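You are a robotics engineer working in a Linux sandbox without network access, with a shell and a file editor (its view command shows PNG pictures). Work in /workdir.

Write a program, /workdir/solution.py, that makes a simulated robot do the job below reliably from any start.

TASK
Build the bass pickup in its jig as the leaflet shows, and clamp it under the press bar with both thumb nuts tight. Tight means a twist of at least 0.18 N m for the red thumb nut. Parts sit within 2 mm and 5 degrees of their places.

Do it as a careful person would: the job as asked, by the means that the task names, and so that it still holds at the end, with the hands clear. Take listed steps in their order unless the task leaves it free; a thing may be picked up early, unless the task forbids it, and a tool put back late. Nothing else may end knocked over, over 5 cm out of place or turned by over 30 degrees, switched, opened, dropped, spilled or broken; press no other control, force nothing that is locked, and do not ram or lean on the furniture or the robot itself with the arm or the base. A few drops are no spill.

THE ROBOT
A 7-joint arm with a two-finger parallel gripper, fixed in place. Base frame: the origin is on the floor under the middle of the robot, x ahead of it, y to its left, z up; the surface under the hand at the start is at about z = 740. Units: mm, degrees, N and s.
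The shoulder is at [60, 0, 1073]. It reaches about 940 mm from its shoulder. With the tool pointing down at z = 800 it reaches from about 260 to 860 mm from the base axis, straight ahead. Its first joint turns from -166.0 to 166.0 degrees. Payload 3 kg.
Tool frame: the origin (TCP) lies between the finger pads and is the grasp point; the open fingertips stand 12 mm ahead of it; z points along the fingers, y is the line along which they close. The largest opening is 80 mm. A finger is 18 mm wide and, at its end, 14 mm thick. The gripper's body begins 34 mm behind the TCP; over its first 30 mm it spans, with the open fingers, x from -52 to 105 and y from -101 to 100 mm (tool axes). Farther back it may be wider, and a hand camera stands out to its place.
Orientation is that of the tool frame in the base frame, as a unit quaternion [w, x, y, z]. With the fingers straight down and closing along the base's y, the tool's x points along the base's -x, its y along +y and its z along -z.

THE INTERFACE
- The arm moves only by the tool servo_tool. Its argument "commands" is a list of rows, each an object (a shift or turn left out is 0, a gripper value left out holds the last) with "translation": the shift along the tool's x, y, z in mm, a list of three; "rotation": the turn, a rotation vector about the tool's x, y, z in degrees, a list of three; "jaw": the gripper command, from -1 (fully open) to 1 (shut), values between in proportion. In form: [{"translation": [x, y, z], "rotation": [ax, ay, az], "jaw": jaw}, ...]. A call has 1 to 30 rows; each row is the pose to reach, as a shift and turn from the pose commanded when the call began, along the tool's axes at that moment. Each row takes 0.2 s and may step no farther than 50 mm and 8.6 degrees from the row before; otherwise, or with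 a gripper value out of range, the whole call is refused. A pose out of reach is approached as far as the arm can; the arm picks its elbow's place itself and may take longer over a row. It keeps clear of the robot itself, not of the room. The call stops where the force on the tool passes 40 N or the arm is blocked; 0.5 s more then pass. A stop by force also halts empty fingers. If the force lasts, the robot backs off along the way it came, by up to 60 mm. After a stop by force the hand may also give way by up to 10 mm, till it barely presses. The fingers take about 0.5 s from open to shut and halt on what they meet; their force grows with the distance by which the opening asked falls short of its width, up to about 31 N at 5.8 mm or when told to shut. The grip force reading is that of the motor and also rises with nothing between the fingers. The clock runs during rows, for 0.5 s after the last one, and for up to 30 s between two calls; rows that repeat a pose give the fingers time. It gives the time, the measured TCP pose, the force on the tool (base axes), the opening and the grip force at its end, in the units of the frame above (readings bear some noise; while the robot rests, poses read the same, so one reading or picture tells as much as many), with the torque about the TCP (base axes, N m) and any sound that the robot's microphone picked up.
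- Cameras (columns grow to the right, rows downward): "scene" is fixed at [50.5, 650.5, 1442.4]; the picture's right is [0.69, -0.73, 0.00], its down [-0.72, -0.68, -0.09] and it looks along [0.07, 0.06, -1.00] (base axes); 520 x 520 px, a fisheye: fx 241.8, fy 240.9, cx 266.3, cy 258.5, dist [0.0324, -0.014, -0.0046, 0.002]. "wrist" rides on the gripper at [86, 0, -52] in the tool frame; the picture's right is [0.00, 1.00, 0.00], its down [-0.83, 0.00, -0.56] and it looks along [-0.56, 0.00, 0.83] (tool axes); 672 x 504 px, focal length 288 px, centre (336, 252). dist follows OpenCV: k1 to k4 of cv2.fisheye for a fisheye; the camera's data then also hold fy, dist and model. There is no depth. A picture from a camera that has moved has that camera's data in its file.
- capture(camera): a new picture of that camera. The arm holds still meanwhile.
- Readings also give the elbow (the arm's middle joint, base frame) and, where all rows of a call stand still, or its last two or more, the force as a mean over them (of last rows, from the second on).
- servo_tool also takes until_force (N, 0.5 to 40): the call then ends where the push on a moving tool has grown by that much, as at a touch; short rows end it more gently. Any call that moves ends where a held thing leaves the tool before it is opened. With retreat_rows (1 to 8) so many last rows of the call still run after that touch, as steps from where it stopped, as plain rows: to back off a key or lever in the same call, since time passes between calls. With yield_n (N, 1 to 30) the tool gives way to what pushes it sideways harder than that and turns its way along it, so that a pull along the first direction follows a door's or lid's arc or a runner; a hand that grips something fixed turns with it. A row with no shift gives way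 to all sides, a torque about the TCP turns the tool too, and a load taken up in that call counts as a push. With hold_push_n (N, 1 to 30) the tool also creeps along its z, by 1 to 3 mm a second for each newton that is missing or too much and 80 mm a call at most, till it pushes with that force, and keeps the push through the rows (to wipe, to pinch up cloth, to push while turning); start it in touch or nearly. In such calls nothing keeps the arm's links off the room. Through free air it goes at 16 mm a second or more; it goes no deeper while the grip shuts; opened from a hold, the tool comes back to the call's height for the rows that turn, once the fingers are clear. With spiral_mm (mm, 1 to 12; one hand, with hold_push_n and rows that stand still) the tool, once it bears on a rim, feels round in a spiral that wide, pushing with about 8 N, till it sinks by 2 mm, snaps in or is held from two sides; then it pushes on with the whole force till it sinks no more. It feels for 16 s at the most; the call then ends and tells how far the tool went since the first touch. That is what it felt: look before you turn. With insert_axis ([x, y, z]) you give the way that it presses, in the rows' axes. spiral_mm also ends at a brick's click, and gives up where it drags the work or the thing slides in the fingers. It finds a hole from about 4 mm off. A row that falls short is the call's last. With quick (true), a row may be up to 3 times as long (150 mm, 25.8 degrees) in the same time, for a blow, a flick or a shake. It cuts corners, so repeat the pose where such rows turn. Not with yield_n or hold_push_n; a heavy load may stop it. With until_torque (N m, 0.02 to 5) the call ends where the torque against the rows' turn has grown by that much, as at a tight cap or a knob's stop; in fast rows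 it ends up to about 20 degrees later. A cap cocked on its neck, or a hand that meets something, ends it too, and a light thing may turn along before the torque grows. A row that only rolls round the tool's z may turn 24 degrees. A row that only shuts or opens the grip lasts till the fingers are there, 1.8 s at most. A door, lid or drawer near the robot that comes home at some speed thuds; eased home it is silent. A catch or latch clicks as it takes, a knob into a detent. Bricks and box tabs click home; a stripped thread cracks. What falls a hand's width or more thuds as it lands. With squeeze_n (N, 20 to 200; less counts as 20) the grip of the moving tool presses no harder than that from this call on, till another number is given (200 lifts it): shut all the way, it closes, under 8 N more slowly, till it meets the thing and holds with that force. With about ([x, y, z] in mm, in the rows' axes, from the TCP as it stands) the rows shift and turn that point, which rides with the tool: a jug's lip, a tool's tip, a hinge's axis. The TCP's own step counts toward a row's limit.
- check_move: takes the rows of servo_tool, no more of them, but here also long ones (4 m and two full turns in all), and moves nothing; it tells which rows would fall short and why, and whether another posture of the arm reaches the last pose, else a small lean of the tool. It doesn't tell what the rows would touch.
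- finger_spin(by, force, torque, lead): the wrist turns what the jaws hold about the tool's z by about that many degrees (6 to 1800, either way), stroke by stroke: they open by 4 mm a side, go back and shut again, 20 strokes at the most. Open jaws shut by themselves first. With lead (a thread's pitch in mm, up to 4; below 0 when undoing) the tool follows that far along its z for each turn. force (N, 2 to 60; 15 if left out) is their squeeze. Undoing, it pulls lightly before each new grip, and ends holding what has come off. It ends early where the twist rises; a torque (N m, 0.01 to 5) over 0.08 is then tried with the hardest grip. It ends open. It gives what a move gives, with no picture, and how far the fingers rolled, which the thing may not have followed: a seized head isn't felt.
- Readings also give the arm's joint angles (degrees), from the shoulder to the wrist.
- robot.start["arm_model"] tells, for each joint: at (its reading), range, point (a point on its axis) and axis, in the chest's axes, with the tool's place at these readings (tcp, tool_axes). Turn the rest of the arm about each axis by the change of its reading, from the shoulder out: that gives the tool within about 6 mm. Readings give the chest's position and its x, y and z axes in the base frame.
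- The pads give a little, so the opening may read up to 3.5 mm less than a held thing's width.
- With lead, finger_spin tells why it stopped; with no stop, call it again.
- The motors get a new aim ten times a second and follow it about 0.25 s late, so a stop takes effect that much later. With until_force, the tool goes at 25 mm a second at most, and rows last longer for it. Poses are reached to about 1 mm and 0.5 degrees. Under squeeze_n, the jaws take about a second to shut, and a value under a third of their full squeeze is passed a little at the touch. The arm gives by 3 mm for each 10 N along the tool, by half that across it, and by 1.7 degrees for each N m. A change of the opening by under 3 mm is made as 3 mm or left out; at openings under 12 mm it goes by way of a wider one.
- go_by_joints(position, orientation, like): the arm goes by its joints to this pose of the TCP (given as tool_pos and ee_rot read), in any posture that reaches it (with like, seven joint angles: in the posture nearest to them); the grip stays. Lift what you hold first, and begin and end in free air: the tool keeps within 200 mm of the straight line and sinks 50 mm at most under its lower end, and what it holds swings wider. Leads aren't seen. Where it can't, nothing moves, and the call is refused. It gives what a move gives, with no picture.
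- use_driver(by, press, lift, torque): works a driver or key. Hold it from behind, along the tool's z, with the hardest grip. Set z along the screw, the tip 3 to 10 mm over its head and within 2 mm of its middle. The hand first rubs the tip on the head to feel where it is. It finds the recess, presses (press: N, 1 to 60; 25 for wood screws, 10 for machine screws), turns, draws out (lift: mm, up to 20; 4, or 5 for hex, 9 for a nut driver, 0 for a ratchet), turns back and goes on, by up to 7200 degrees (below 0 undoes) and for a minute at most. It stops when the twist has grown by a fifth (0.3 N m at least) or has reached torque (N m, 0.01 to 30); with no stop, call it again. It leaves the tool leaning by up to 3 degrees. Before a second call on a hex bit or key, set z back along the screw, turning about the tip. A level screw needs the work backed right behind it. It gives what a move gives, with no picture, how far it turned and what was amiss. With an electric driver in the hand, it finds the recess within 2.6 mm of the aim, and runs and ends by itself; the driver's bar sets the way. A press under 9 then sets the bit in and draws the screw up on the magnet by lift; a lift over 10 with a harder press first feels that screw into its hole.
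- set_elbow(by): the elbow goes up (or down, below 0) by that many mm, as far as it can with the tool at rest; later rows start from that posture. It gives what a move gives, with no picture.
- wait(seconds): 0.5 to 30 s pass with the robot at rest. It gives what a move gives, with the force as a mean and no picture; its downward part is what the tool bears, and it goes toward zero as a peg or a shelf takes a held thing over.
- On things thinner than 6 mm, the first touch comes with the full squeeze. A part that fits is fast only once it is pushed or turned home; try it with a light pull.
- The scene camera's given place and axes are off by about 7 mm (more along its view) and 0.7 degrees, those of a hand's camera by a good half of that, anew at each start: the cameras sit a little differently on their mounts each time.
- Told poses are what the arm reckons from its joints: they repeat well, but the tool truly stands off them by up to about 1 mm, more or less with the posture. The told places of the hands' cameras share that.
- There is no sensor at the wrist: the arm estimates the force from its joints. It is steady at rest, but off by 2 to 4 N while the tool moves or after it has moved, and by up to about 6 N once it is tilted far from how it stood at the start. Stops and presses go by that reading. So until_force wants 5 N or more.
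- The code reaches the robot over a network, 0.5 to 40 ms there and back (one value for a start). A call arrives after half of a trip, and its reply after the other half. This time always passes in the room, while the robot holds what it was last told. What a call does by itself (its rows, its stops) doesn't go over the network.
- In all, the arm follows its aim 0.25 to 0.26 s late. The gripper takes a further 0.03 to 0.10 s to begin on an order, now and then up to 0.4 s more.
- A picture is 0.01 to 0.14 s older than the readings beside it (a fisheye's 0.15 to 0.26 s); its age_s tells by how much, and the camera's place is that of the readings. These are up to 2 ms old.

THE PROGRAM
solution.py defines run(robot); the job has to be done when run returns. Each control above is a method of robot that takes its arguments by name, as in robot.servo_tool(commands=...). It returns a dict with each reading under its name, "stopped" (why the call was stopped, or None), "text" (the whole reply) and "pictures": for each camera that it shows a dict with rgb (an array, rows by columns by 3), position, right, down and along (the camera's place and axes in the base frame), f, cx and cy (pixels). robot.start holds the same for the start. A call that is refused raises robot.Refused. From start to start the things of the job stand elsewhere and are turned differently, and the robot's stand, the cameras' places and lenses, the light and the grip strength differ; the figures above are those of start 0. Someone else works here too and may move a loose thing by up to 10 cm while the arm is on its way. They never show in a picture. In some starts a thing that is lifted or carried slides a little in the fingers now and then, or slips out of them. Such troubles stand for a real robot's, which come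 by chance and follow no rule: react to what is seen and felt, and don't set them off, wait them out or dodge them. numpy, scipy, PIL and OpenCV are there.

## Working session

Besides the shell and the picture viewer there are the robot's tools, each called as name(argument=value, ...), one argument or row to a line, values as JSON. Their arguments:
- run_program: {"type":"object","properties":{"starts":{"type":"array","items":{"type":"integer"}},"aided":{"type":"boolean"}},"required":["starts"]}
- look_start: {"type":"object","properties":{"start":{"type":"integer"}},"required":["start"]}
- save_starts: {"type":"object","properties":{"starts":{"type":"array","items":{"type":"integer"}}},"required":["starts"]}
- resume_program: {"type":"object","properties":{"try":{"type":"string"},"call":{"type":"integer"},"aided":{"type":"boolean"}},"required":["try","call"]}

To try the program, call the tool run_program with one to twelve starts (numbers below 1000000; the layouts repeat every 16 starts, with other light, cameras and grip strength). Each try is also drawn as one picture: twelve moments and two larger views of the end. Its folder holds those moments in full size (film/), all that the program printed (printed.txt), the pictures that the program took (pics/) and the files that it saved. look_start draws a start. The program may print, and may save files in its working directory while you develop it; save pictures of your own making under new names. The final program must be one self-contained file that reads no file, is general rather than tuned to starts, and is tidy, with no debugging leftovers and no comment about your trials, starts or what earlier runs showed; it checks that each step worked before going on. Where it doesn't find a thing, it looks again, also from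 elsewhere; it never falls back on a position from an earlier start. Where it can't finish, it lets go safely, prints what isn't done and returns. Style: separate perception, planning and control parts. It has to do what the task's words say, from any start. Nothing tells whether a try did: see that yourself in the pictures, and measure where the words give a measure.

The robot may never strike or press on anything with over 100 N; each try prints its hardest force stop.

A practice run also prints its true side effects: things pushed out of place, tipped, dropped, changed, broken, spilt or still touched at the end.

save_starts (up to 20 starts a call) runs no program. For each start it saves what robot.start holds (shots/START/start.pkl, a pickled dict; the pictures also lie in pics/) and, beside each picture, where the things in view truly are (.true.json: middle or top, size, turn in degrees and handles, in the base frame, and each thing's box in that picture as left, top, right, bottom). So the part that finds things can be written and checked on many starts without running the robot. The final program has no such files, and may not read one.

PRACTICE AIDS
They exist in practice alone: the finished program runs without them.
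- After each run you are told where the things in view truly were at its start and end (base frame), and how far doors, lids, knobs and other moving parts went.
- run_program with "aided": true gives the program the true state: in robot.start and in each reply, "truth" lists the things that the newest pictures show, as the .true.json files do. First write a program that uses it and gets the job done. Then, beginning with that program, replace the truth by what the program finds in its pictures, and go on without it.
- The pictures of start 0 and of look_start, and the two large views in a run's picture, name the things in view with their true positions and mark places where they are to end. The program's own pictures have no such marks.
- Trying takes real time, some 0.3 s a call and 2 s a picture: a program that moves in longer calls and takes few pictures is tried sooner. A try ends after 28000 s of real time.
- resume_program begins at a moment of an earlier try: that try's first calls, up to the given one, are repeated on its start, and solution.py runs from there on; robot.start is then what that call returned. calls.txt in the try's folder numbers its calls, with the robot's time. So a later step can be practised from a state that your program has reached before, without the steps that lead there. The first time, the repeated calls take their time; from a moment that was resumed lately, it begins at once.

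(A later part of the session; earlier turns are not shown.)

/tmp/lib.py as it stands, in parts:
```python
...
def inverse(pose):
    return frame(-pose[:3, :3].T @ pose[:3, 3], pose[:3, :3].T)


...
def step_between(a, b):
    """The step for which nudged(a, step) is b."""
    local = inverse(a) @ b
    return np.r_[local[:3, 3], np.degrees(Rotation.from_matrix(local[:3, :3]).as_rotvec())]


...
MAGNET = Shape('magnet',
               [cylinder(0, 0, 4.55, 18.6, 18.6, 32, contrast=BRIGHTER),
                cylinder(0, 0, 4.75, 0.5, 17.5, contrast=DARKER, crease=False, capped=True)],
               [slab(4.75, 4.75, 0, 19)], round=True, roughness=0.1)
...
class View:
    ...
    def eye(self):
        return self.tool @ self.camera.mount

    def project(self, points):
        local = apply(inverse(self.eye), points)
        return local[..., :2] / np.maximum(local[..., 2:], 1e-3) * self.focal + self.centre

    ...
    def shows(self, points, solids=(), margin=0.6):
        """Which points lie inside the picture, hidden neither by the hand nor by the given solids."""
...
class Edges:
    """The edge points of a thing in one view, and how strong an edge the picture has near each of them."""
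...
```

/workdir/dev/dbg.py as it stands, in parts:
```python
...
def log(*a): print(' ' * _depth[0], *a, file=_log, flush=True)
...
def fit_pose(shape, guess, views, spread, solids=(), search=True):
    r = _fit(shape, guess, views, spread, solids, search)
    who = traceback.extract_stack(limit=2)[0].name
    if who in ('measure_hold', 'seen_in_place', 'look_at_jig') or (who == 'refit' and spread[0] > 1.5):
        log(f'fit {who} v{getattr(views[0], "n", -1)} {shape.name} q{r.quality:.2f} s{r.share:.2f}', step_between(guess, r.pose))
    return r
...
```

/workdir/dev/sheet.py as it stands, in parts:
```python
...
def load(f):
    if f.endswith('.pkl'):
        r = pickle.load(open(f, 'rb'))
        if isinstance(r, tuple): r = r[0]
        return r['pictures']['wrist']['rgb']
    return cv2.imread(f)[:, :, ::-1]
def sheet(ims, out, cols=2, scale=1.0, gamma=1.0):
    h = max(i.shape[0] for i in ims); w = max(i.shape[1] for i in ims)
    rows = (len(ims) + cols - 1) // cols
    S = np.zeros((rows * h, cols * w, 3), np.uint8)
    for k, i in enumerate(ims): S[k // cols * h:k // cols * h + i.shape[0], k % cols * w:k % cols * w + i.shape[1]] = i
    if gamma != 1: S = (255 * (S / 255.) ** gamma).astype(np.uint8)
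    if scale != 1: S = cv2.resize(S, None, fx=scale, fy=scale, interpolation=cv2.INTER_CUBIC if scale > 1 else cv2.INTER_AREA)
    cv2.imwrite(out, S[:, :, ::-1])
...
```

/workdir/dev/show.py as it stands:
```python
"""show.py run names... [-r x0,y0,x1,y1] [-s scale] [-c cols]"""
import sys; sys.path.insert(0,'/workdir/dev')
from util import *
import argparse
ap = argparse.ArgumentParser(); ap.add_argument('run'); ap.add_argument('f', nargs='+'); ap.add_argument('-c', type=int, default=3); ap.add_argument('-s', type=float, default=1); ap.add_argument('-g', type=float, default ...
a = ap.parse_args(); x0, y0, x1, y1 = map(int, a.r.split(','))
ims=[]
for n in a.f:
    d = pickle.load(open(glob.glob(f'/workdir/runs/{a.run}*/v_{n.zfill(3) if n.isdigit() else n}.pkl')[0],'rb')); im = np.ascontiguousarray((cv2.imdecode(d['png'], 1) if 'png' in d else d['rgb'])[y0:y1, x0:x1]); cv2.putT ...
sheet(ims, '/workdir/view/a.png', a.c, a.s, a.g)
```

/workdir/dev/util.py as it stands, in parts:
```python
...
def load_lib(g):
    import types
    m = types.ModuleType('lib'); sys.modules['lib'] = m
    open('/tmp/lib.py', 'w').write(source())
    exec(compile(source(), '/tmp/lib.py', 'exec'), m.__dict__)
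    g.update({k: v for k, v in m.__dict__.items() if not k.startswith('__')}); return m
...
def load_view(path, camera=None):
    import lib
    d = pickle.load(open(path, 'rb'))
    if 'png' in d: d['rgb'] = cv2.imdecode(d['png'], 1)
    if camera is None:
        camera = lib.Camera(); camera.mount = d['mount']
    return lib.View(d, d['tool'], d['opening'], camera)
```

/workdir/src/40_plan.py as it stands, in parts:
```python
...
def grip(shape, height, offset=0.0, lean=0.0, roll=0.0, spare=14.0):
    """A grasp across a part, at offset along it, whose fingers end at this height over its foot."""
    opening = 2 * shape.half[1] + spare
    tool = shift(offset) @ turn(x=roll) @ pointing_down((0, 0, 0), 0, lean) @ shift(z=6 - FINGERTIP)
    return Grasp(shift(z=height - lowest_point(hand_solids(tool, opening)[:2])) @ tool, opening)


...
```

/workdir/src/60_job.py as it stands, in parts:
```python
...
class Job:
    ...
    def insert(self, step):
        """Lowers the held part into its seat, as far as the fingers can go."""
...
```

```bash
cd /workdir; cut -c1-230 runs/012_start0/log.txt | grep -v "look_at_jig" | head -150
```

```text
 take_stock() #0
     * t9 [ 133.3  392.8 1019.4] F [1.  0.7 0.2] o 80.0 ['out of reach, approached as far as the arm can: row 1']
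  elbow [ 63.3 -22.8  16.1 149.7   7.8  52.8  -5.8] [ 63.2 -22.8  16.  149.7   7.8  52.8  -5.8] [-0.2 -0.4  0.1]
     * t17 [ 424.3 -165.9 1019.5] F [ 1.  -0.1 -0.1] o 80.0 ['out of reach, approached as far as the arm can: row 1']
  elbow [  3.1 -24.4 -27.4 149.3 -13.2  53.7  10.3] [-11.1 -22.3 -13.3 149.5  -6.   52.7   4.6] [0.  0.5 0.1]
     * t20 [ 586.8 -363.2  980.7] F [-0.4 -0.7 -0.4] o 80.0 ['out of reach, approached as far as the arm can: row 1']
  elbow [-17.5  21.9 -19.  104.    8.4  55.3  -5.5] [-17.4  21.8 -19.  104.1   8.4  55.2  -5.5] [ 0.3  0.2 -0.3]
     * t30 [335.9 576.1 980.5] F [ 0.8  1.2 -0.5] o 80.0 ['out of reach, approached as far as the arm can: row 1']
  elbow [ 42.3  22.3  24.5 104.5 -10.9  55.2   6.8] [ 42.3  22.3  24.5 104.5 -10.9  55.1   6.8] [ 0.  -0.2 -0. ]
     * t33 [ 65.5 639.  978.8] F [ 0.1  0.1 -1.5] o 80.0 ['out of reach, approached as far as the arm can: row 1']
  elbow [ 58.8  24.8  34.4 103.7 -16.6  56.8  10.4] [ 70.5  22.3  21.1 104.   -9.5  55.6   6. ] [-0.2  0.4 -0.5]
     * t40 [ 92.6 739.7 999.7] F [-0.1  0.5 -0.6] o 80.0 ['out of reach, approached as far as the arm can: row 1']
  elbow [  59.1   48.1   44.9   69.6  -33.1   75.  -160.1] [  72.2   41.5   22.8   70.8  -15.9   70.8 -167.4] [-0.6 -1.  -0.1]
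     * t43 [ 392.4  661.  1000.8] F [ 0.2  0.4 -0.3] o 80.0 ['out of reach, approached as far as the arm can: row 1']
  elbow [  52.7   40.1   15.4   71.4  -10.2   69.8 -170.4] [  52.7   40.1   15.4   71.4  -10.3   69.8 -170.4] [-0.1 -0.2 -0.1]
     * t53 [ 683.5 -396.6 1000.7] F [ 0.3 -0.2 -1.3] o 80.0 ['out of reach, approached as far as the arm can: row 1']
  elbow [ -21.8   39.8  -15.5   71.9   10.4   69.5 -179.9] [ -21.8   39.8  -15.5   71.9   10.4   69.5 -179.9] [-0.  -0.2 -0.2]
  update [1, 16] new: ['magnet holder@[610.2  74.1 740.1]/y90/t0', 'cover@[534.1 374.7 740.3]/y88/t0', 'press bar@[700.3  99.4 740.4]/y87/t0', 'baseplate@[623.8 624.8 740.4]/y129/t0', 'plate rest@[585.5 499.3 740. ]/y90/t0', 'thum
 build(baseplate) #56
     * t105 [664.4 281.8 859.3] F [ 0.3  0.4 -1.5] o 80.0 ['out of reach, approached as far as the arm can: row 1']
  elbow [ 45.5  47.8 -34.1  86.   48.3  74.   38.1] [ 30.6  42.8 -13.7  87.2  33.8  67.3  44.6] [-0.1  0.1  0.1]
  drag(baseplate@[623.8 624.8 740.4]/y129/t0, [11]) #57
   fit refit v24 baseplate q0.81 s1.00 [ 0.3 -0.5 -0.2  0.  -0.  -0. ]
   lower(21.2, 2.0) #60
    -> -0.2
   lower(8.0) #61
    -> 4.4
   slide([23]) #62
    -> True
   look_around([546.3 600.9 740.1]) #64
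    update [25, 28] new: [] gone: []
     * t137 [538.4 590.7 930.8] F [ 0.5 -0.2 -0.4] o 80.0 ['out of reach, approached as far as the arm can: row 1']
  elbow [  37.3   49.6   21.4   67.1  -17.6   66.2 -167.2] [  48.6   47.6    3.7   67.5   -2.9   64.9 -173.6] [ 0.  -0.7 -0.2]
  take(baseplate@[547.8 601.4 740.4]/y129/t0, G[-0.   0.  12.6] y0 t0 o65) #73
   fit refit v29 baseplate q0.85 s1.00 [ 0.6 -0.2 -0.3  0.   0.  -0. ]
   lower(26.0, 2.0) #76
    -> 1.0
   fit refit v30 baseplate q0.88 s1.00 [ 0.   0.2  0.3 -0.  -0.  -0. ]
   lower(4.0, 0.5) #78
    -> 2.7
   fit measure_hold v31 baseplate q0.85 s0.91 [-0.1  0.  -0.2  0.1  0.   0.2]
   -> True
  insert(baseplate) #83
   fit measure_hold v32 baseplate q0.82 s0.91 [ 0.  -0.1 -0.  -0.   0.  -0.1]
   lower(7.2) #88
    -> 1.4
  let_go() #89
   -> baseplate@[646.2 300.4 755.9]/y90/t0
  seen_in_place(baseplate) #90
   fit seen_in_place v33 baseplate q0.90 s0.89 [ 0.4 -0.4 -0.5  0.  -0.2  0. ]
   fit seen_in_place v33 baseplate q0.81 s0.89 [ 0.  -0.3 -0.  -0.   0.  -0.1]
   -> [645.7 299.5 756.5]
 build(coil) #92
     * t164 [644.6 299.  803.5] F [0. 1. 1.] o 80.0 ['out of reach, approached as far as the arm can: row 1']
  elbow [ 46.8  42.8 -21.3 101.   22.4  40.4 -76.5] [ 40.   41.2 -13.8 101.5  14.4  39.  -71.6] [-0.  -0.1 -0.8]
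  take(coil@[548.2 231.4 740.1]/y30/t0, G[-0.  0. 21.] y0 t0 o36) #93
   fit refit v34 coil q0.90 s1.00 [ 0.2  0.3 -0.  -0.   0.  -0.2]
   lower(18.7, 2.0) #97
    -> -0.5
   fit refit v35 coil q0.94 s1.00 [-0.1 -0.3  0.1  0.  -0.   0. ]
   fit measure_hold v36 coil q0.91 s0.94 [ 0.1 -0.   0.   0.  -0.1 -0.1]
   -> True
  insert(coil) #103
   fit measure_hold v37 coil q0.94 s0.94 [ 0.  0. -0.  0.  0.  0.]
   lower(13.1) #108
    -> 1.4
  let_go() #109
   -> coil@[634.4 299.2 757.3]/y90/t1
  seen_in_place(coil) #110
   fit seen_in_place v38 coil q0.94 s1.00 [-0.1 -0.3 -0.4  0.3  0.   0. ]
   fit seen_in_place v38 coil q0.94 s1.00 [-0.4 -0.4 -0.   0.   0.   0. ]
   -> [634.9 299.2 759.4]
 build(coil) #112
  take(coil@[669.5 475.7 740.2]/y149/t0, G[ 3.  0. 21.] y0 t0 o36) #112
      * t188 [656.9 383.7 793.9] F [-2.2 -2.5  1.9] o 42.9 ['stops so far: 1, the hardest at 52 N', 'stopped in row 7: the force on the tool passed its limit at 52 N (the readings are from after the stop); the commanded pose is no
   !! Setback('a move fell short (stopped in row 7: the force on the tool passed its limit at 52 N (the readings are from after the stop); the commanded pose is now the measured one)')
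  recover() #113
      * t189 [656.3 382.7 794. ] F [ 0.6  0.3 -0.2] o 50.6 ['stops so far: 1, the hardest at 52 N']
      * t190 [655.8 382.8 821.7] F [ 1.2  0.5 -0.5] o 50.6 ['stops so far: 1, the hardest at 52 N']
   look_around([656.9 383.7 793.9]) #115
       * t196 [657.  383.9 929.9] F [ 0.1  1.  -0.9] o 79.6 ['stops so far: 1, the hardest at 52 N']
       * t198 [656.6 383.7 930.1] F [0.2 0.9 0.1] o 79.6 ['stops so far: 1, the hardest at 52 N']
       * t202 [657.  383.4 930.4] F [0.7 1.2 0. ] o 79.6 ['stops so far: 1, the hardest at 52 N']
       * t205 [657.  383.8 929.7] F [ 0.7  0.5 -0.5] o 79.6 ['stops so far: 1, the hardest at 52 N']
    update [39, 42] new: [] gone: []
  seen_in_place(coil) #123
      * t210 [656.7 299.6 807.7] F [ 0.2 -0.7 -0.1] o 79.6 ['stops so far: 1, the hardest at 52 N']
   fit seen_in_place v43 coil q0.23 s1.00 [ 0.1 -1.   2.6  0.9 -0.1  0.1]
  take(coil@[669.3 475.7 740.2]/y148/t0, G[ 3.  0. 21.] y0 t0 o36) #125
      * t213 [667.1 476.9 778. ] F [-0.2  0.6 -1.2] o 36.0 ['stops so far: 1, the hardest at 52 N']
   fit refit v44 coil q0.96 s1.00 [ 0.3 -0.5  0.1  0.   0.   0.1]
      * t214 [666.9 477.9 779. ] F [ 0.5 -0.1 -0.9] o 36.0 ['stops so far: 1, the hardest at 52 N']
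   lower(17.8, 2.0) #128
       * t216 [666.5 477.6 761.2] F [ 0.6  0.2 -0.9] o 36.0 ['stops so far: 1, the hardest at 52 N']
    -> -0.0
   fit refit v45 coil q0.94 s1.00 [ 0.1  0.4 -0.1 -0.   0.  -0. ]
      * t218 [666.5 477.6 761.2] F [ 0.7  0.3 -0.8] o 21.1 ['stops so far: 1, the hardest at 52 N']
      * t219 [666.9 477.9 789.8] F [ 1.2  0.7 -0.6] o 21.1 ['stops so far: 1, the hardest at 52 N']
   fit measure_hold v46 coil q0.96 s0.93 [-0.1  0.   0.   0.   0.  -0.2]
   -> True
  insert(coil) #133
      * t222 [657.3 302.9 803.2] F [-0.6  0.2 -1.1] o 21.1 ['stops so far: 1, the hardest at 52 N']
      * t223 [656.6 303.  797.3] F [ 0.4 -1.1 -1.2] o 21.1 ['stops so far: 1, the hardest at 52 N']
   fit measure_hold v47 coil q0.93 s0.93 [-0.  -0.  -0.   0.1 -0.   0. ]
      * t224 [657.2 302.1 797. ] F [ 0.5 -0.8 -0.9] o 21.1 ['stops so far: 1, the hardest at 52 N']
      * t225 [656.7 303.  796.7] F [ 0.3 -0.5 -0.9] o 21.1 ['stops so far: 1, the hardest at 52 N']
   lower(10.5) #138
       * t228 [656.8 302.8 785.6] F [ 0.7  0.3 -1. ] o 21.1 ['stops so far: 1, the hardest at 52 N']
    -> -0.6
  let_go() #139
      * t229 [657.  302.7 785.8] F [ 0.4 -0.3  0. ] o 29.1 ['stops so far: 1, the hardest at 52 N']
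   -> coil@[657.1 299.5 764.8]/y90/t0
  seen_in_place(coil) #140
      * t230 [656.5 299.6 807.2] F [-0.9  1.4 -0.7] o 79.8 ['stops so far: 1, the hardest at 52 N']
   fit seen_in_place v48 coil q0.96 s0.90 [ 0.2  0.8 -0.1 -0.5  0.2 -0.2]
   fit seen_in_place v48 coil q0.84 s0.90 [ 0.   0.8 -0.  -0.   0.  -0. ]
   -> [656.1 299.5 759.4]
 build(magnet) #142
  take(magnet@[706.5 381.7 740. ]/y0/t0, G[ 0. -0. 23.] y180 t0 o24) #142
      * t234 [706.4 381.9 780. ] F [-0.2  0.6 -0.8] o 24.0 ['stops so far: 1, the hardest at 52 N']
   fit refit v49 magnet q0.54 s1.00 [-0.6 -1.  -0.  -0.   0.   0. ]
      * t235 [706.  380.5 778.4] F [ 0.1  0.4 -1.8] o 24.0 ['stops so far: 1, the hardest at 52 N']
      * t236 [706.  380.4 779.7] F [ 0.2  0.2 -1.6] o 24.0 ['stops so far: 1, the hardest at 52 N']
   lower(16.8, 2.0) #146
       * t238 [705.5 380.8 762.7] F [1.2 1.2 0.3] o 24.0 ['stops so far: 1, the hardest at 52 N']
    -> -0.2
   fit refit v50 magnet q0.39 s1.00 [ 0.8  0.2  0.  -0.   0.  -0. ]
   !! Setback('the magnet is no longer where it was')
  recover() #148
      * t240 [705.4 380.7 762.5] F [1.1 1.1 0.1] o 32.0 ['stops so far: 1, the hardest at 52 N']
      * t241 [705.8 380.8 789.5] F [ 0.3  1.5 -0.1] o 32.0 ['stops so far: 1, the hardest at 52 N']
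   look_around([705.5 380.8 762.7]) #150
       * t247 [705.5 380.4 916.5] F [ 0.6  0.6 -0.3] o 79.8 ['stops so far: 1, the hardest at 52 N']
       * t248 [705.7 380.5 929.8] F [-0.1  0.4  0.2] o 79.8 ['stops so far: 1, the hardest at 52 N']
       * t251 [705.5 380.8 930.2] F [1.5 1.6 0.5] o 79.8 ['stops so far: 1, the hardest at 52 N']
       * t254 [706.1 381.4 930.3] F [1.3 1.1 0.6] o 79.8 ['stops so far: 1, the hardest at 52 N']
       * t257 [704.5 380.8 929.8] F [ 0.8  0.6 -0.2] o 79.8 ['stops so far: 1, the hardest at 52 N']
    update [51, 54] new: [] gone: []
  seen_in_place(magnet) #159
      * t262 [635.3 271.1 812.2] F [ 1.   1.4 -0.3] o 79.8 ['stops so far: 1, the hardest at 52 N']
   fit seen_in_place v55 magnet q0.27 s0.63 [ 0.1  0.   4.  -0.   0.  -0. ]
     * t262 [635.3 271.3 812.3] F [ 1.1  1.4 -0.4] o 79.8 ['out of reach, approached as far as the arm can: row 1', 'stops so far: 1, the hardest at 52 N']
  elbow [ 40.5  37.6 -15.9 107.1  15.8  37.3 -74.4] [ 40.5  37.6 -15.9 107.   15.8  37.4 -74.5] [-0.2  0.  -0.1]
  take(magnet@[706.5 380.8 740.1]/y0/t0, G[ 0. -0. 23.] y180 t0 o24) #162
      * t266 [706.5 380.6 778.9] F [ 0.4  0.7 -0.1] o 23.9 ['stops so far: 1, the hardest at 52 N']
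   fit refit v56 magnet q0.50 s1.00 [-0.6  0.2 -0.  -0.   0.   0. ]
      * t267 [706.1 381.5 778.9] F [ 0.8  0.4 -0.5] o 23.9 ['stops so far: 1, the hardest at 52 N']
   lower(15.8, 2.0) #165
       * t269 [705.8 381.2 763.3] F [0.5 1.2 0.3] o 23.9 ['stops so far: 1, the hardest at 52 N']
    -> 0.2
```

```bash
cd /workdir; cat > dev/lg.sh <<'E'
#!/bin/bash
# lg.sh run [from] [to]
sed -e "s/, 'stops so far[^']*'//; s/'stops so far[^']*'\(, \)\?//" runs/$1*/log.txt | grep -v "\[\]$\|look_at_jig\|elbow\|far as the arm can: row 1'\]" | sed -e 's/(the readings are from after the stop); the commanded pose is now the measured one//; s/^ *//' | cut -c1-${W:-170} | sed -n "${2:-1},${3:-2000}p"
E
chmod +x dev/lg.sh; dev/lg.sh 012 95 300 | grep -v "^->\|^lower\|^let_go" ; grep -A12 "stopped in row 7" runs/012_start0/calls.txt | head -3
```

```text
* t282 [635.9 269.4 796.4] F [0.1 0.8 0.1] o 8.5 ["stopped in row 8: the force on the tool changed by as much as was asked; the commanded pose now lies on the row's line,
* t283 [636.  269.4 796.4] F [0.2 0.7 0.2] o 8.5 ["stopped in row 4: the force on the tool changed by as much as was asked; the commanded pose now lies on the row's line,
fit measure_hold v60 magnet q0.57 s0.49 [-0.3  0.1 -0.1 -0.2  0.5  0. ]
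* t286 [635.4 269.  796.5] F [-0.5  0.7  0.4] o 8.5 ["stopped in row 6: the force on the tool changed by as much as was asked; the commanded pose now lies on the row's li
* t287 [635.5 269.  796.5] F [0.  1.  0.4] o 8.5 ["stopped in row 5: the force on the tool changed by as much as was asked; the commanded pose now lies on the row's line,
feel_for_hole() #182
fit measure_hold v61 magnet q0.34 s0.49 [ 1.2 -0.2  0.3  0.1  0.5 -0. ]
* t310 [635.8 268.8 793.7] F [ 0.  -0.2 -0.4] o 8.5 ["stopped in row 10: the force on the tool changed by as much as was asked; the commanded pose now lies on the row's l
* t312 [635.8 268.8 793.7] F [-0.1  0.4 -0.5] o 8.5 ["stopped in row 4: the force on the tool changed by as much as was asked; the commanded pose now lies on the row's li
feel_for_hole() #189
!! Setback('the magnet did not go in')
recover() #191
set_down() #192
look_around([633.4 270.1 794.6]) #196
update [62, 65] new: [] gone: ['magnet@[559.6 279.4 740.1]/y90/t0']
seen_in_place(magnet) #204
fit seen_in_place v66 magnet q0.23 s0.63 [ 0.1 -0.1  3.7  0.   0.   0. ]
take(magnet@[545.8 157.9 740. ]/y0/t0, G[ 0. -0. 23.] y105 t0 o24) #207
fit refit v67 magnet q0.64 s1.00 [-0.5 -0.6 -0.   0.   0.  -0. ]
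fit refit v68 magnet q0.54 s1.00 [ 0.1  0.5 -0.   0.   0.   0. ]
fit measure_hold v69 magnet q0.56 s0.49 [ 0.4  0.   0.   0.   0.  -0. ]
insert(magnet) #215
fit measure_hold v70 magnet q0.38 s0.52 [ 0.   0.3 -0.  -0.   0.2  0. ]
seen_in_place(magnet) #222
fit seen_in_place v71 magnet q0.88 s0.54 [-0.2  0.2 -1.3 -0.  -0.  -0. ]
fit seen_in_place v71 magnet q0.30 s0.57 [-0.1 -0.1 -0.   0.  -0.   0. ]
build(magnet) #224
take(magnet@[479.3 165.9 740. ]/y0/t0, G[-0. -0. 23.] y90 t0 o24) #224
fit refit v72 magnet q0.62 s1.00 [ 0.5 -0.2 -0.1  0.   0.   0. ]
fit refit v73 magnet q0.62 s1.00 [-0.2 -0.7 -0.   0.  -0.  -0. ]
fit measure_hold v74 magnet q0.70 s0.49 [ 1.   0.   0.3 -0.   1.6  0. ]
insert(magnet) #234
fit measure_hold v75 magnet q0.59 s0.49 [-0.3  0.4 -0.1 -0.2  0.5  0. ]
seen_in_place(magnet) #239
fit seen_in_place v76 magnet q0.82 s0.54 [-0.1  0.1 -0.9 -0.  -0.  -0. ]
fit seen_in_place v76 magnet q0.63 s0.57 [-0.4  0.1 -0.  -0.  -0.   0. ]
build(magnet) #241
take(magnet@[776.4  55.1 740. ]/y0/t0, G[-0. -0. 23.] y75 t0 o24) #241
fit refit v77 magnet q0.61 s1.00 [ 0.6 -0.1  0.   0.  -0.  -0. ]
fit refit v78 magnet q0.59 s1.00 [-0.1 -0.1  0.1  0.  -0.  -0. ]
fit measure_hold v79 magnet q0.66 s0.52 [ 0.9  0.1  0.  -0.1 -0.1  0. ]
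insert(magnet) #249
fit measure_hold v80 magnet q0.58 s0.48 [ 0.8 -0.1  0.1  0.1  0.7  0. ]
* t415 [635.6 306.4 795.9] F [-0.2  0.2 -0.4] o 8.5 ["stopped in row 7: the force on the tool changed by as much as was asked; the commanded pose now lies on the row's li
* t416 [635.8 306.5 795.9] F [-0.1  0.1 -0.5] o 8.5 ["stopped in row 4: the force on the tool changed by as much as was asked; the commanded pose now lies on the row's li
fit measure_hold v81 magnet q0.59 s0.46 [ 0.1  0.  -0.   0.   0.1  0. ]
* t421 [635.1 307.  795.6] F [-0.4  1.3 -2.5] o 8.5 ["stopped in row 7: the force on the tool changed by as much as was asked; the commanded pose now lies on the row's li
seen_in_place(magnet) #263
fit seen_in_place v82 magnet q0.82 s0.54 [-0.1  0.1 -1.6 -0.  -0.  -0. ]
fit seen_in_place v82 magnet q0.19 s0.57 [-0.  -0.2 -0.   0.  -0.   0. ]
build(magnet) #265
take(magnet@[468.5  48.5 740. ]/y0/t0, G[-0. -0. 23.] y75 t0 o24) #265
fit refit v83 magnet q0.61 s1.00 [-0.2 -0.8  0.   0.  -0.  -0. ]
fit refit v84 magnet q0.59 s0.86 [ 0.2  0.   0.   0.   0.  -0. ]
fit measure_hold v85 magnet q0.72 s0.49 [ 0.8 -0.1  0.3  0.   1.7 -0. ]
insert(magnet) #274
fit measure_hold v86 magnet q0.30 s0.49 [ 0.2  0.   0.  -0.   0.  -0. ]
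seen_in_place(magnet) #279
fit seen_in_place v87 magnet q0.76 s0.54 [-0.1  0.4 -0.8 -0.  -0.  -0. ]
fit seen_in_place v87 magnet q0.40 s0.57 [-0.2  0.1 -0.  -0.  -0.   0. ]
build(magnet) #281
take(magnet@[607.4 -25.8 740.1]/y0/t0, G[-0. -0. 23.] y75 t0 o24) #281
fit refit v88 magnet q0.59 s1.00 [-0.1 -0.3  0.1  0.   0.  -0. ]
fit refit v89 magnet q0.47 s1.00 [-0.  -0.4  0.1  0.   0.  -0. ]
fit measure_hold v90 magnet q0.55 s0.49 [ 1.5  0.   0.3 -0.   1.2 -0. ]
insert(magnet) #290
fit measure_hold v91 magnet q0.46 s0.52 [-0.3  0.5 -0.1 -0.1  0.4  0. ]
seen_in_place(magnet) #297
fit seen_in_place v92 magnet q0.76 s0.54 [-0.1 -0.3 -0.9  0.  -0.  -0. ]
fit seen_in_place v92 magnet q0.52 s0.57 [-0.2 -0.2 -0.   0.  -0.  -0. ]
build(magnet) #299
take(magnet@[464.3  19.1 739.9]/y-0/t0, G[-0. -0. 23.] y75 t0 o24) #299
fit refit v93 magnet q0.65 s1.00 [-0.4 -0.8  0.   0.   0.  -0. ]
fit refit v94 magnet q0.59 s1.00 [ 0.1 -0.1  0.   0.  -0.  -0. ]
fit measure_hold v95 magnet q0.79 s0.46 [ 1.2 -0.2  0.3  0.   1.6 -0. ]
insert(magnet) #309
fit measure_hold v96 magnet q0.47 s0.52 [-0.3 -0.3 -0.1  0.2  0.5 -0. ]
seen_in_place(magnet) #314
fit seen_in_place v97 magnet q0.93 s0.54 [-0.1 -0.3 -0.8  0.  -0.  -0. ]
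fit seen_in_place v97 magnet q0.54 s0.57 [-0.4 -0.1 -0.   0.  -0.  -0. ]
build(magnet) #316
take(magnet@[894.1  76.8 740.2]/y0/t0, G[-1.4 -2.4 21.8] y60 t28 o24) #316
fit refit v98 magnet q0.70 s1.00 [ 0.3  0.4 -0.   0.  -0.   0. ]
fit refit v99 magnet q0.80 s1.00 [ 0.3  0.4 -0.4  0.  -0.  -0. ]
fit measure_hold v100 magnet q0.80 s0.56 [ 1.1  0.  -0.3  0.  -0.1  0. ]
set_down() #326
take(magnet@[820.5  79.5 740.1]/y60/t0, G[-0. -0. 23.] y15 t0 o24) #330
fit refit v101 magnet q0.61 s1.00 [-1.8  0.2 -0.  -0.  -0.  -0. ]
fit refit v102 magnet q0.54 s1.00 [-0.5 -0.2  0.   0.  -0.  -0. ]
fit measure_hold v103 magnet q0.69 s0.49 [ 1.1  0.   0.1 -0.   0.2  0. ]
insert(magnet) #339
fit measure_hold v104 magnet q0.43 s0.49 [0.7 0.  0.1 0.  0.4 0. ]
seen_in_place(magnet) #346
fit seen_in_place v105 magnet q0.73 s0.54 [-0.1 -0.4 -1.5  0.  -0.  -0. ]
fit seen_in_place v105 magnet q0.20 s0.57 [-0.1  0.  -0.  -0.  -0.   0. ]
build(magnet) #348
search_bench(magnet) #348
!! Stuck('no magnet is to be found')
```

```bash
cd /workdir; dev/lg.sh 012 85 100 | cut -c1-110; python3 dev/show.py 012 57 58 59 60 61 69 70 79 80 86 -r 286,230,386,370 -s 2.6 -c 5
```

```text
take(magnet@[706.5 380.8 740.1]/y0/t0, G[ 0. -0. 23.] y180 t0 o24) #162
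fit refit v56 magnet q0.50 s1.00 [-0.6  0.2 -0.  -0.   0.   0. ]
lower(15.8, 2.0) #165
-> 0.2
fit refit v57 magnet q0.42 s1.00 [ 1.2 -0.2 -0.   0.   0.  -0. ]
fit measure_hold v58 magnet q0.50 s0.52 [ 1.5  0.1  0.3 -0.1  1.3  0. ]
-> True
insert(magnet) #171
fit measure_hold v59 magnet q0.49 s0.52 [-0.2  0.3 -0.1 -0.1  0.5  0. ]
lower(12.2) #176
* t282 [635.9 269.4 796.4] F [0.1 0.8 0.1] o 8.5 ["stopped in row 8: the force on the tool changed by as much 
-> 10.1
lower(10.6) #177
* t283 [636.  269.4 796.4] F [0.2 0.7 0.2] o 8.5 ["stopped in row 4: the force on the tool changed by as much 
-> 10.6
fit measure_hold v60 magnet q0.57 s0.49 [-0.3  0.1 -0.1 -0.2  0.5  0. ]
```

View /workdir/view/a.png

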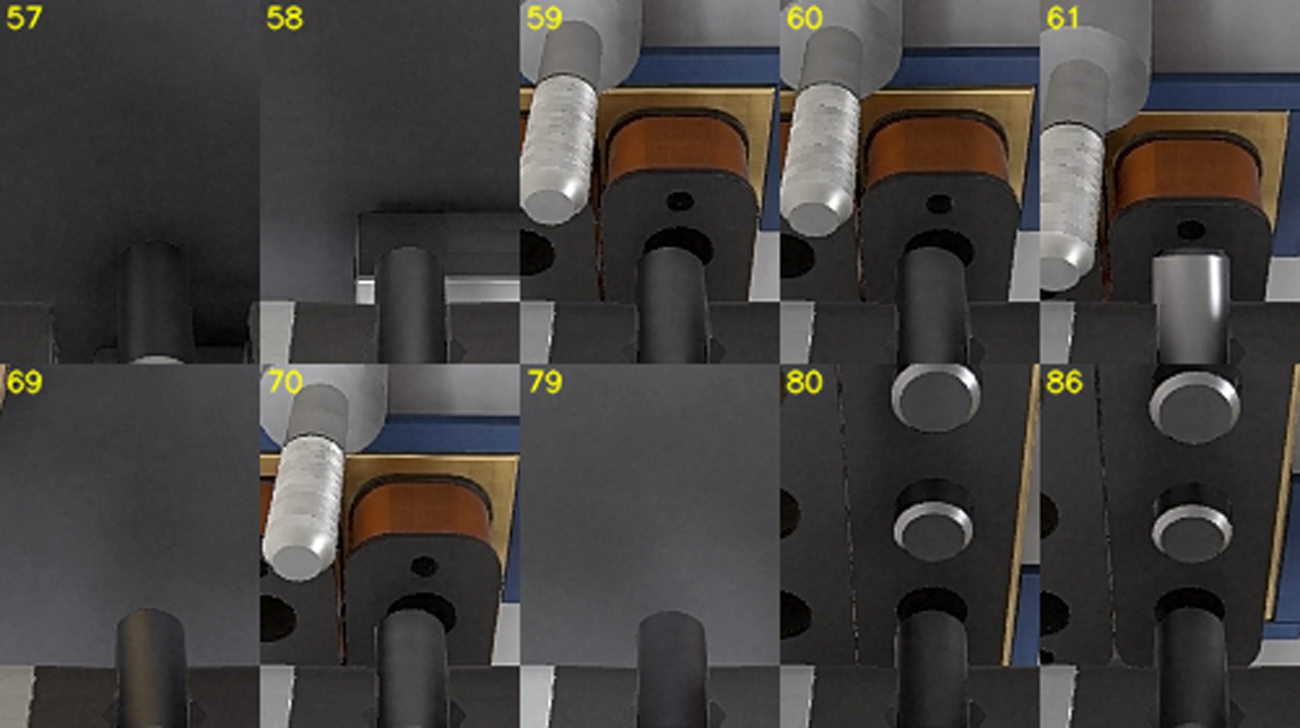

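```bash
cd /workdir; cat > dev/t13.py <<'E'
import sys; sys.path.insert(0,'dev')
from util import *; m=load_lib(globals())
np.set_printoptions(precision=2,suppress=True,linewidth=200)
ims=[]
for n in map(int,sys.argv[2:]):
    v=load_view(glob.glob(f'runs/{sys.argv[1]}*/v_{n:03d}.pkl')[0])
    g=v.tool@inverse(grip(MAGNET,11).tool)
    f=fit_pose(MAGNET,g,[v],(1.5,0.5,0.3,0.5,1,0))
    print(n,'%.2f'%f.quality,step_between(g,f.pose))
    x0,y0=300,300
    im=(255*(v.image[y0:y0+110,x0:x0+80].clip(0,255)/255)**0.6).astype(np.uint8); im=cv2.resize(im,None,fx=4,fy=4,interpolation=cv2.INTER_CUBIC)
    for a in (Edges(v,MAGNET,f.pose,()).pixels-[x0,y0]+.5)*4-.5: cv2.circle(im,(int(a[0]*16),int(a[1]*16)),14,(0,255,0),-1,cv2.LINE_AA,4)
    cv2.putText(im,str(n),(3,14),0,.5,(255,255,0)); ims.append(im)
sheet(ims,'view/a.png',4)
E
python3 dev/t13.py 012 57 58 59 73 74 75 79 80
```

```text
57 0.45 [-1.07  0.13 -0.06 -0.08 -0.69 -0.  ]
58 0.55 [ 1.6   0.12  0.09 -0.02  0.32  0.  ]
59 0.38 [ 0.47  0.07  0.03  0.01 -0.01 -0.  ]
73 0.62 [-0.85  0.61 -0.03 -0.14 -0.5  -0.  ]
74 0.70 [0.39 0.02 0.11 0.   0.83 0.  ]
75 0.38 [-0.31  0.18 -0.02  0.01 -0.05 -0.  ]
79 0.67 [ 0.96  0.09 -0.07 -0.01 -0.14  0.  ]
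80 0.58 [ 1.69 -0.06  0.06  0.01  0.32  0.  ]
```

View /workdir/view/a.png

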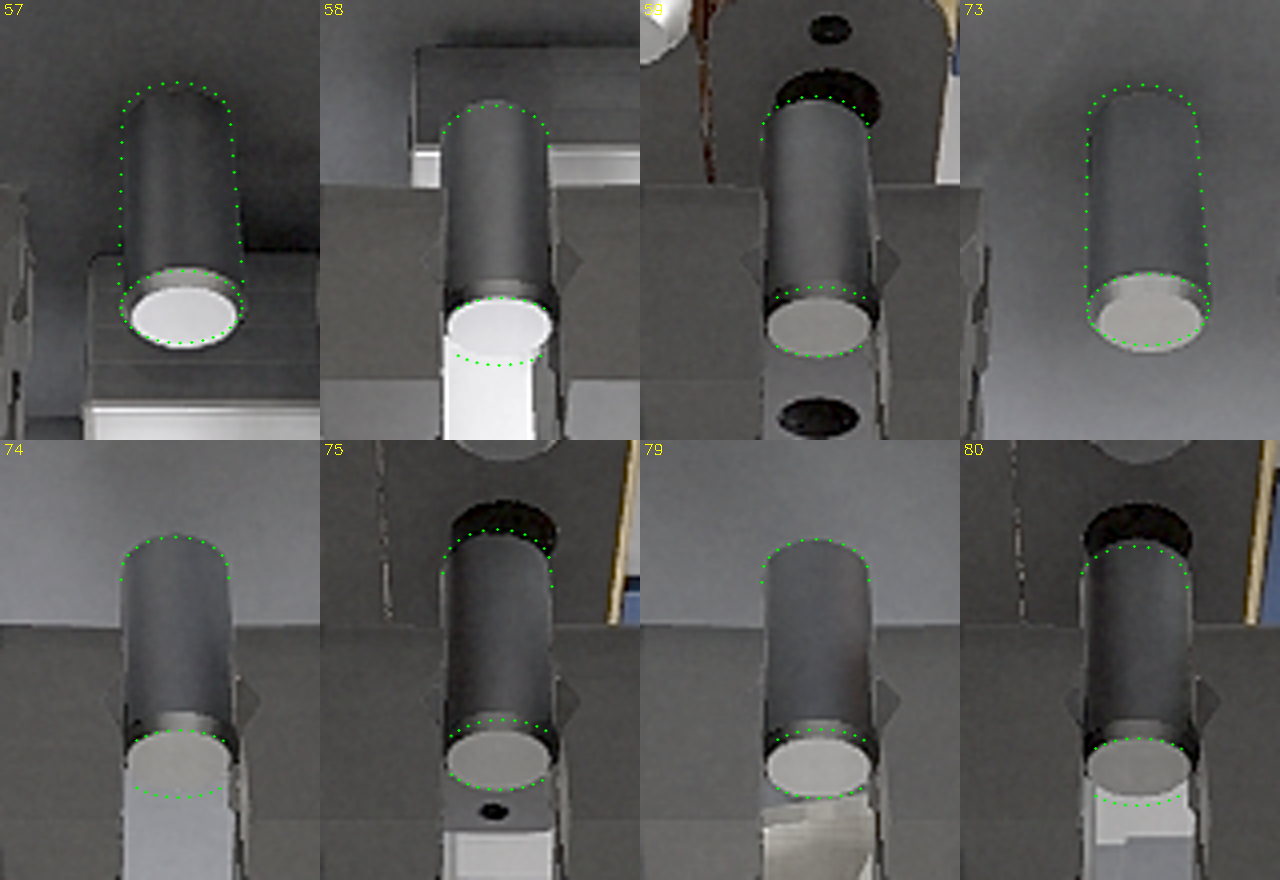

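```bash
cd /workdir; cat > dev/t14.py <<'E'
import sys; sys.path.insert(0,'dev')
from util import *; m=load_lib(globals())
ims=[]
P=np.array([557,281,745.])
vs=[load_view(f) for f in sorted(glob.glob('runs/012*/v_*.pkl'))[62:]]
vs=[v for v in vs if v.shows(P[None])[0]]
vs=vs[:5]+sorted(vs[5:],key=lambda v:np.linalg.norm(v.eye[:3,3]-P))[::5][:7]
for v in vs:
    p=v.project(P).astype(int); im=np.pad(v.image,((40,40),(40,40),(0,0)))[p[1]:p[1]+80,p[0]:p[0]+80]
    im=cv2.resize(im.astype(np.uint8),None,fx=2.6,fy=2.6,interpolation=cv2.INTER_CUBIC); cv2.putText(im,'%.0f'%np.linalg.norm(v.eye[:3,3]-P),(3,14),0,.5,(255,255,0)); ims.append(im)
sheet(ims,'view/a.png',6)
E
python3 dev/t14.py
```

```text
(no output)
```

View /workdir/view/a.png

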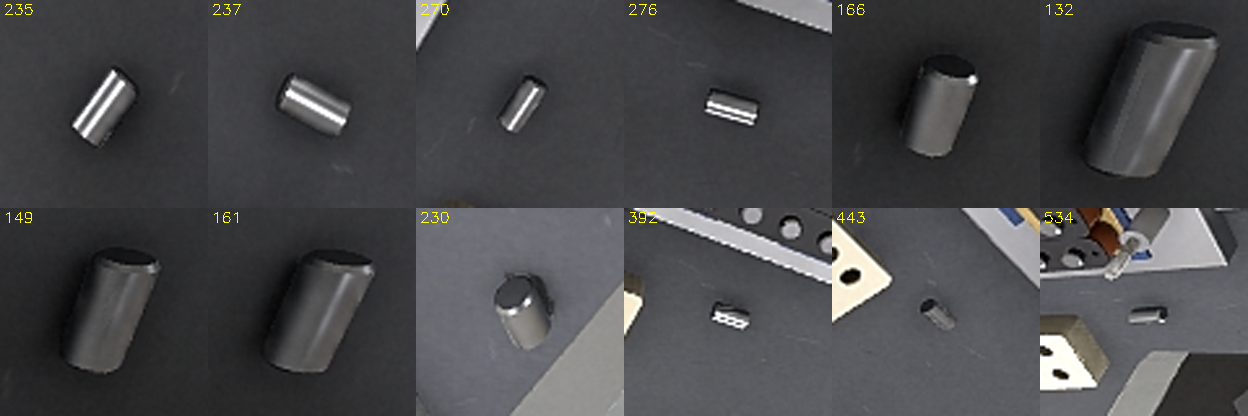

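```bash
cd /workdir; cat runs/011_start8/printed.txt | cut -c1-900; python3 - <<'E'
import pickle
for s in range(16):
    d=pickle.load(open(f'/workdir/shots/{s}/start.pkl','rb')); print(s,d['tool_pos'],end=' | ')
print(d['text'])
E
```

```text
{'name': 'red thumb nut', 'centre': [645.0, 418.0, 799.0], 'size': [26.0, 26.0, 15.0], 'yaw': 94.0, 'tilt': 0, 'foot_top_z': [791.0, 806.0]}
-137/-0.03/85 -129/0.19/76 -121/0.15/67 -112/-0.01/58 -104/0.01/49 -96/0.02/40 -87/-0.03/31 -79/0.07/22 -71/0.10/13 -63/0.10/4 -55/0.15/-5 -46/0.06/-14 -38/0.08/-23 -30/0.18/-32 -22/0.16/-41 -14/0.14/-50 -6/0.02/-59 2/0.15/-68 10/0.18/-77 19/0.13/-86 26/0.20/-95 34/0.10/-104 43/0.09/-113 51/-0.03/-122 59/0.15/-131 67/0.13/-140 75/0.14/-149 83/0.01/-157 24.4 43.5 [790.0, 805.0]
-137/0.33/-165 -129/0.29/-166 -121/0.21/-171 -112/0.37/-178 -104/0.55/174 -95/0.40/173 -87/0.25/173 -79/0.28/173 -71/0.51/172 -62/0.36/171 -54/0.04/171 -46/0.44/171 -38/0.47/170 -29/0.14/170 -22/0.17/169 -14/0.20/169 -6/0.31/168 3/0.01/168 10/0.58/168 19/0.31/167 27/0.12/167 35/0.36/166 43/0.58/166 51/0.33/165 60/0.05/165 67/0.43/165 75/0.32/164 84/0.12/164 24.8 43.0 [790.0, 805.0]
0 [437.9, -193.3, 1056.2] | 1 [397.9, 101.5, 1102.2] | 2 [347.7, 338.1, 1049.9] | 3 [442.8, 82.4, 1008.0] | 4 [334.0, 351.6, 1085.5] | 5 [427.2, 29.3, 1106.1] | 6 [519.3, -105.1, 1058.3] | 7 [396.6, 279.2, 1010.4] | 8 [461.0, -209.9, 1000.9] | 9 [422.7, -86.6, 1104.4] | 10 [538.5, 1.8, 1011.4] | 11 [482.0, 55.6, 1056.0] | 12 [296.4, 469.8, 1013.0] | 13 [243.5, 417.7, 1028.7] | 14 [427.3, 258.3, 1018.0] | 15 [503.8, 80.6, 1010.6] | time_s: 0.0
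tool_pos: [503.8, 80.6, 1010.6]
ee_rot: [0.0, 0.0, 1.0, 0.0]
contact_force: [0.0, 0.0, 0.0]
wrist_torque: [0.0, 0.0, 0.0]
grip_width: 80.0
gripper_force: 0.0
joint angles: [10.0, -12.0, 0.3, 141.7, 0.0, 50.3, 10.2]
elbow: [74.9, 3.0, 1399.0]
chest position: [-0.1, -0.1, 1072.9]
chest axes: [[1.0, 0.0004, 0.0], [-0.0004, 1.0, 0.0], [0.0, 0.0, 1.0]]
```

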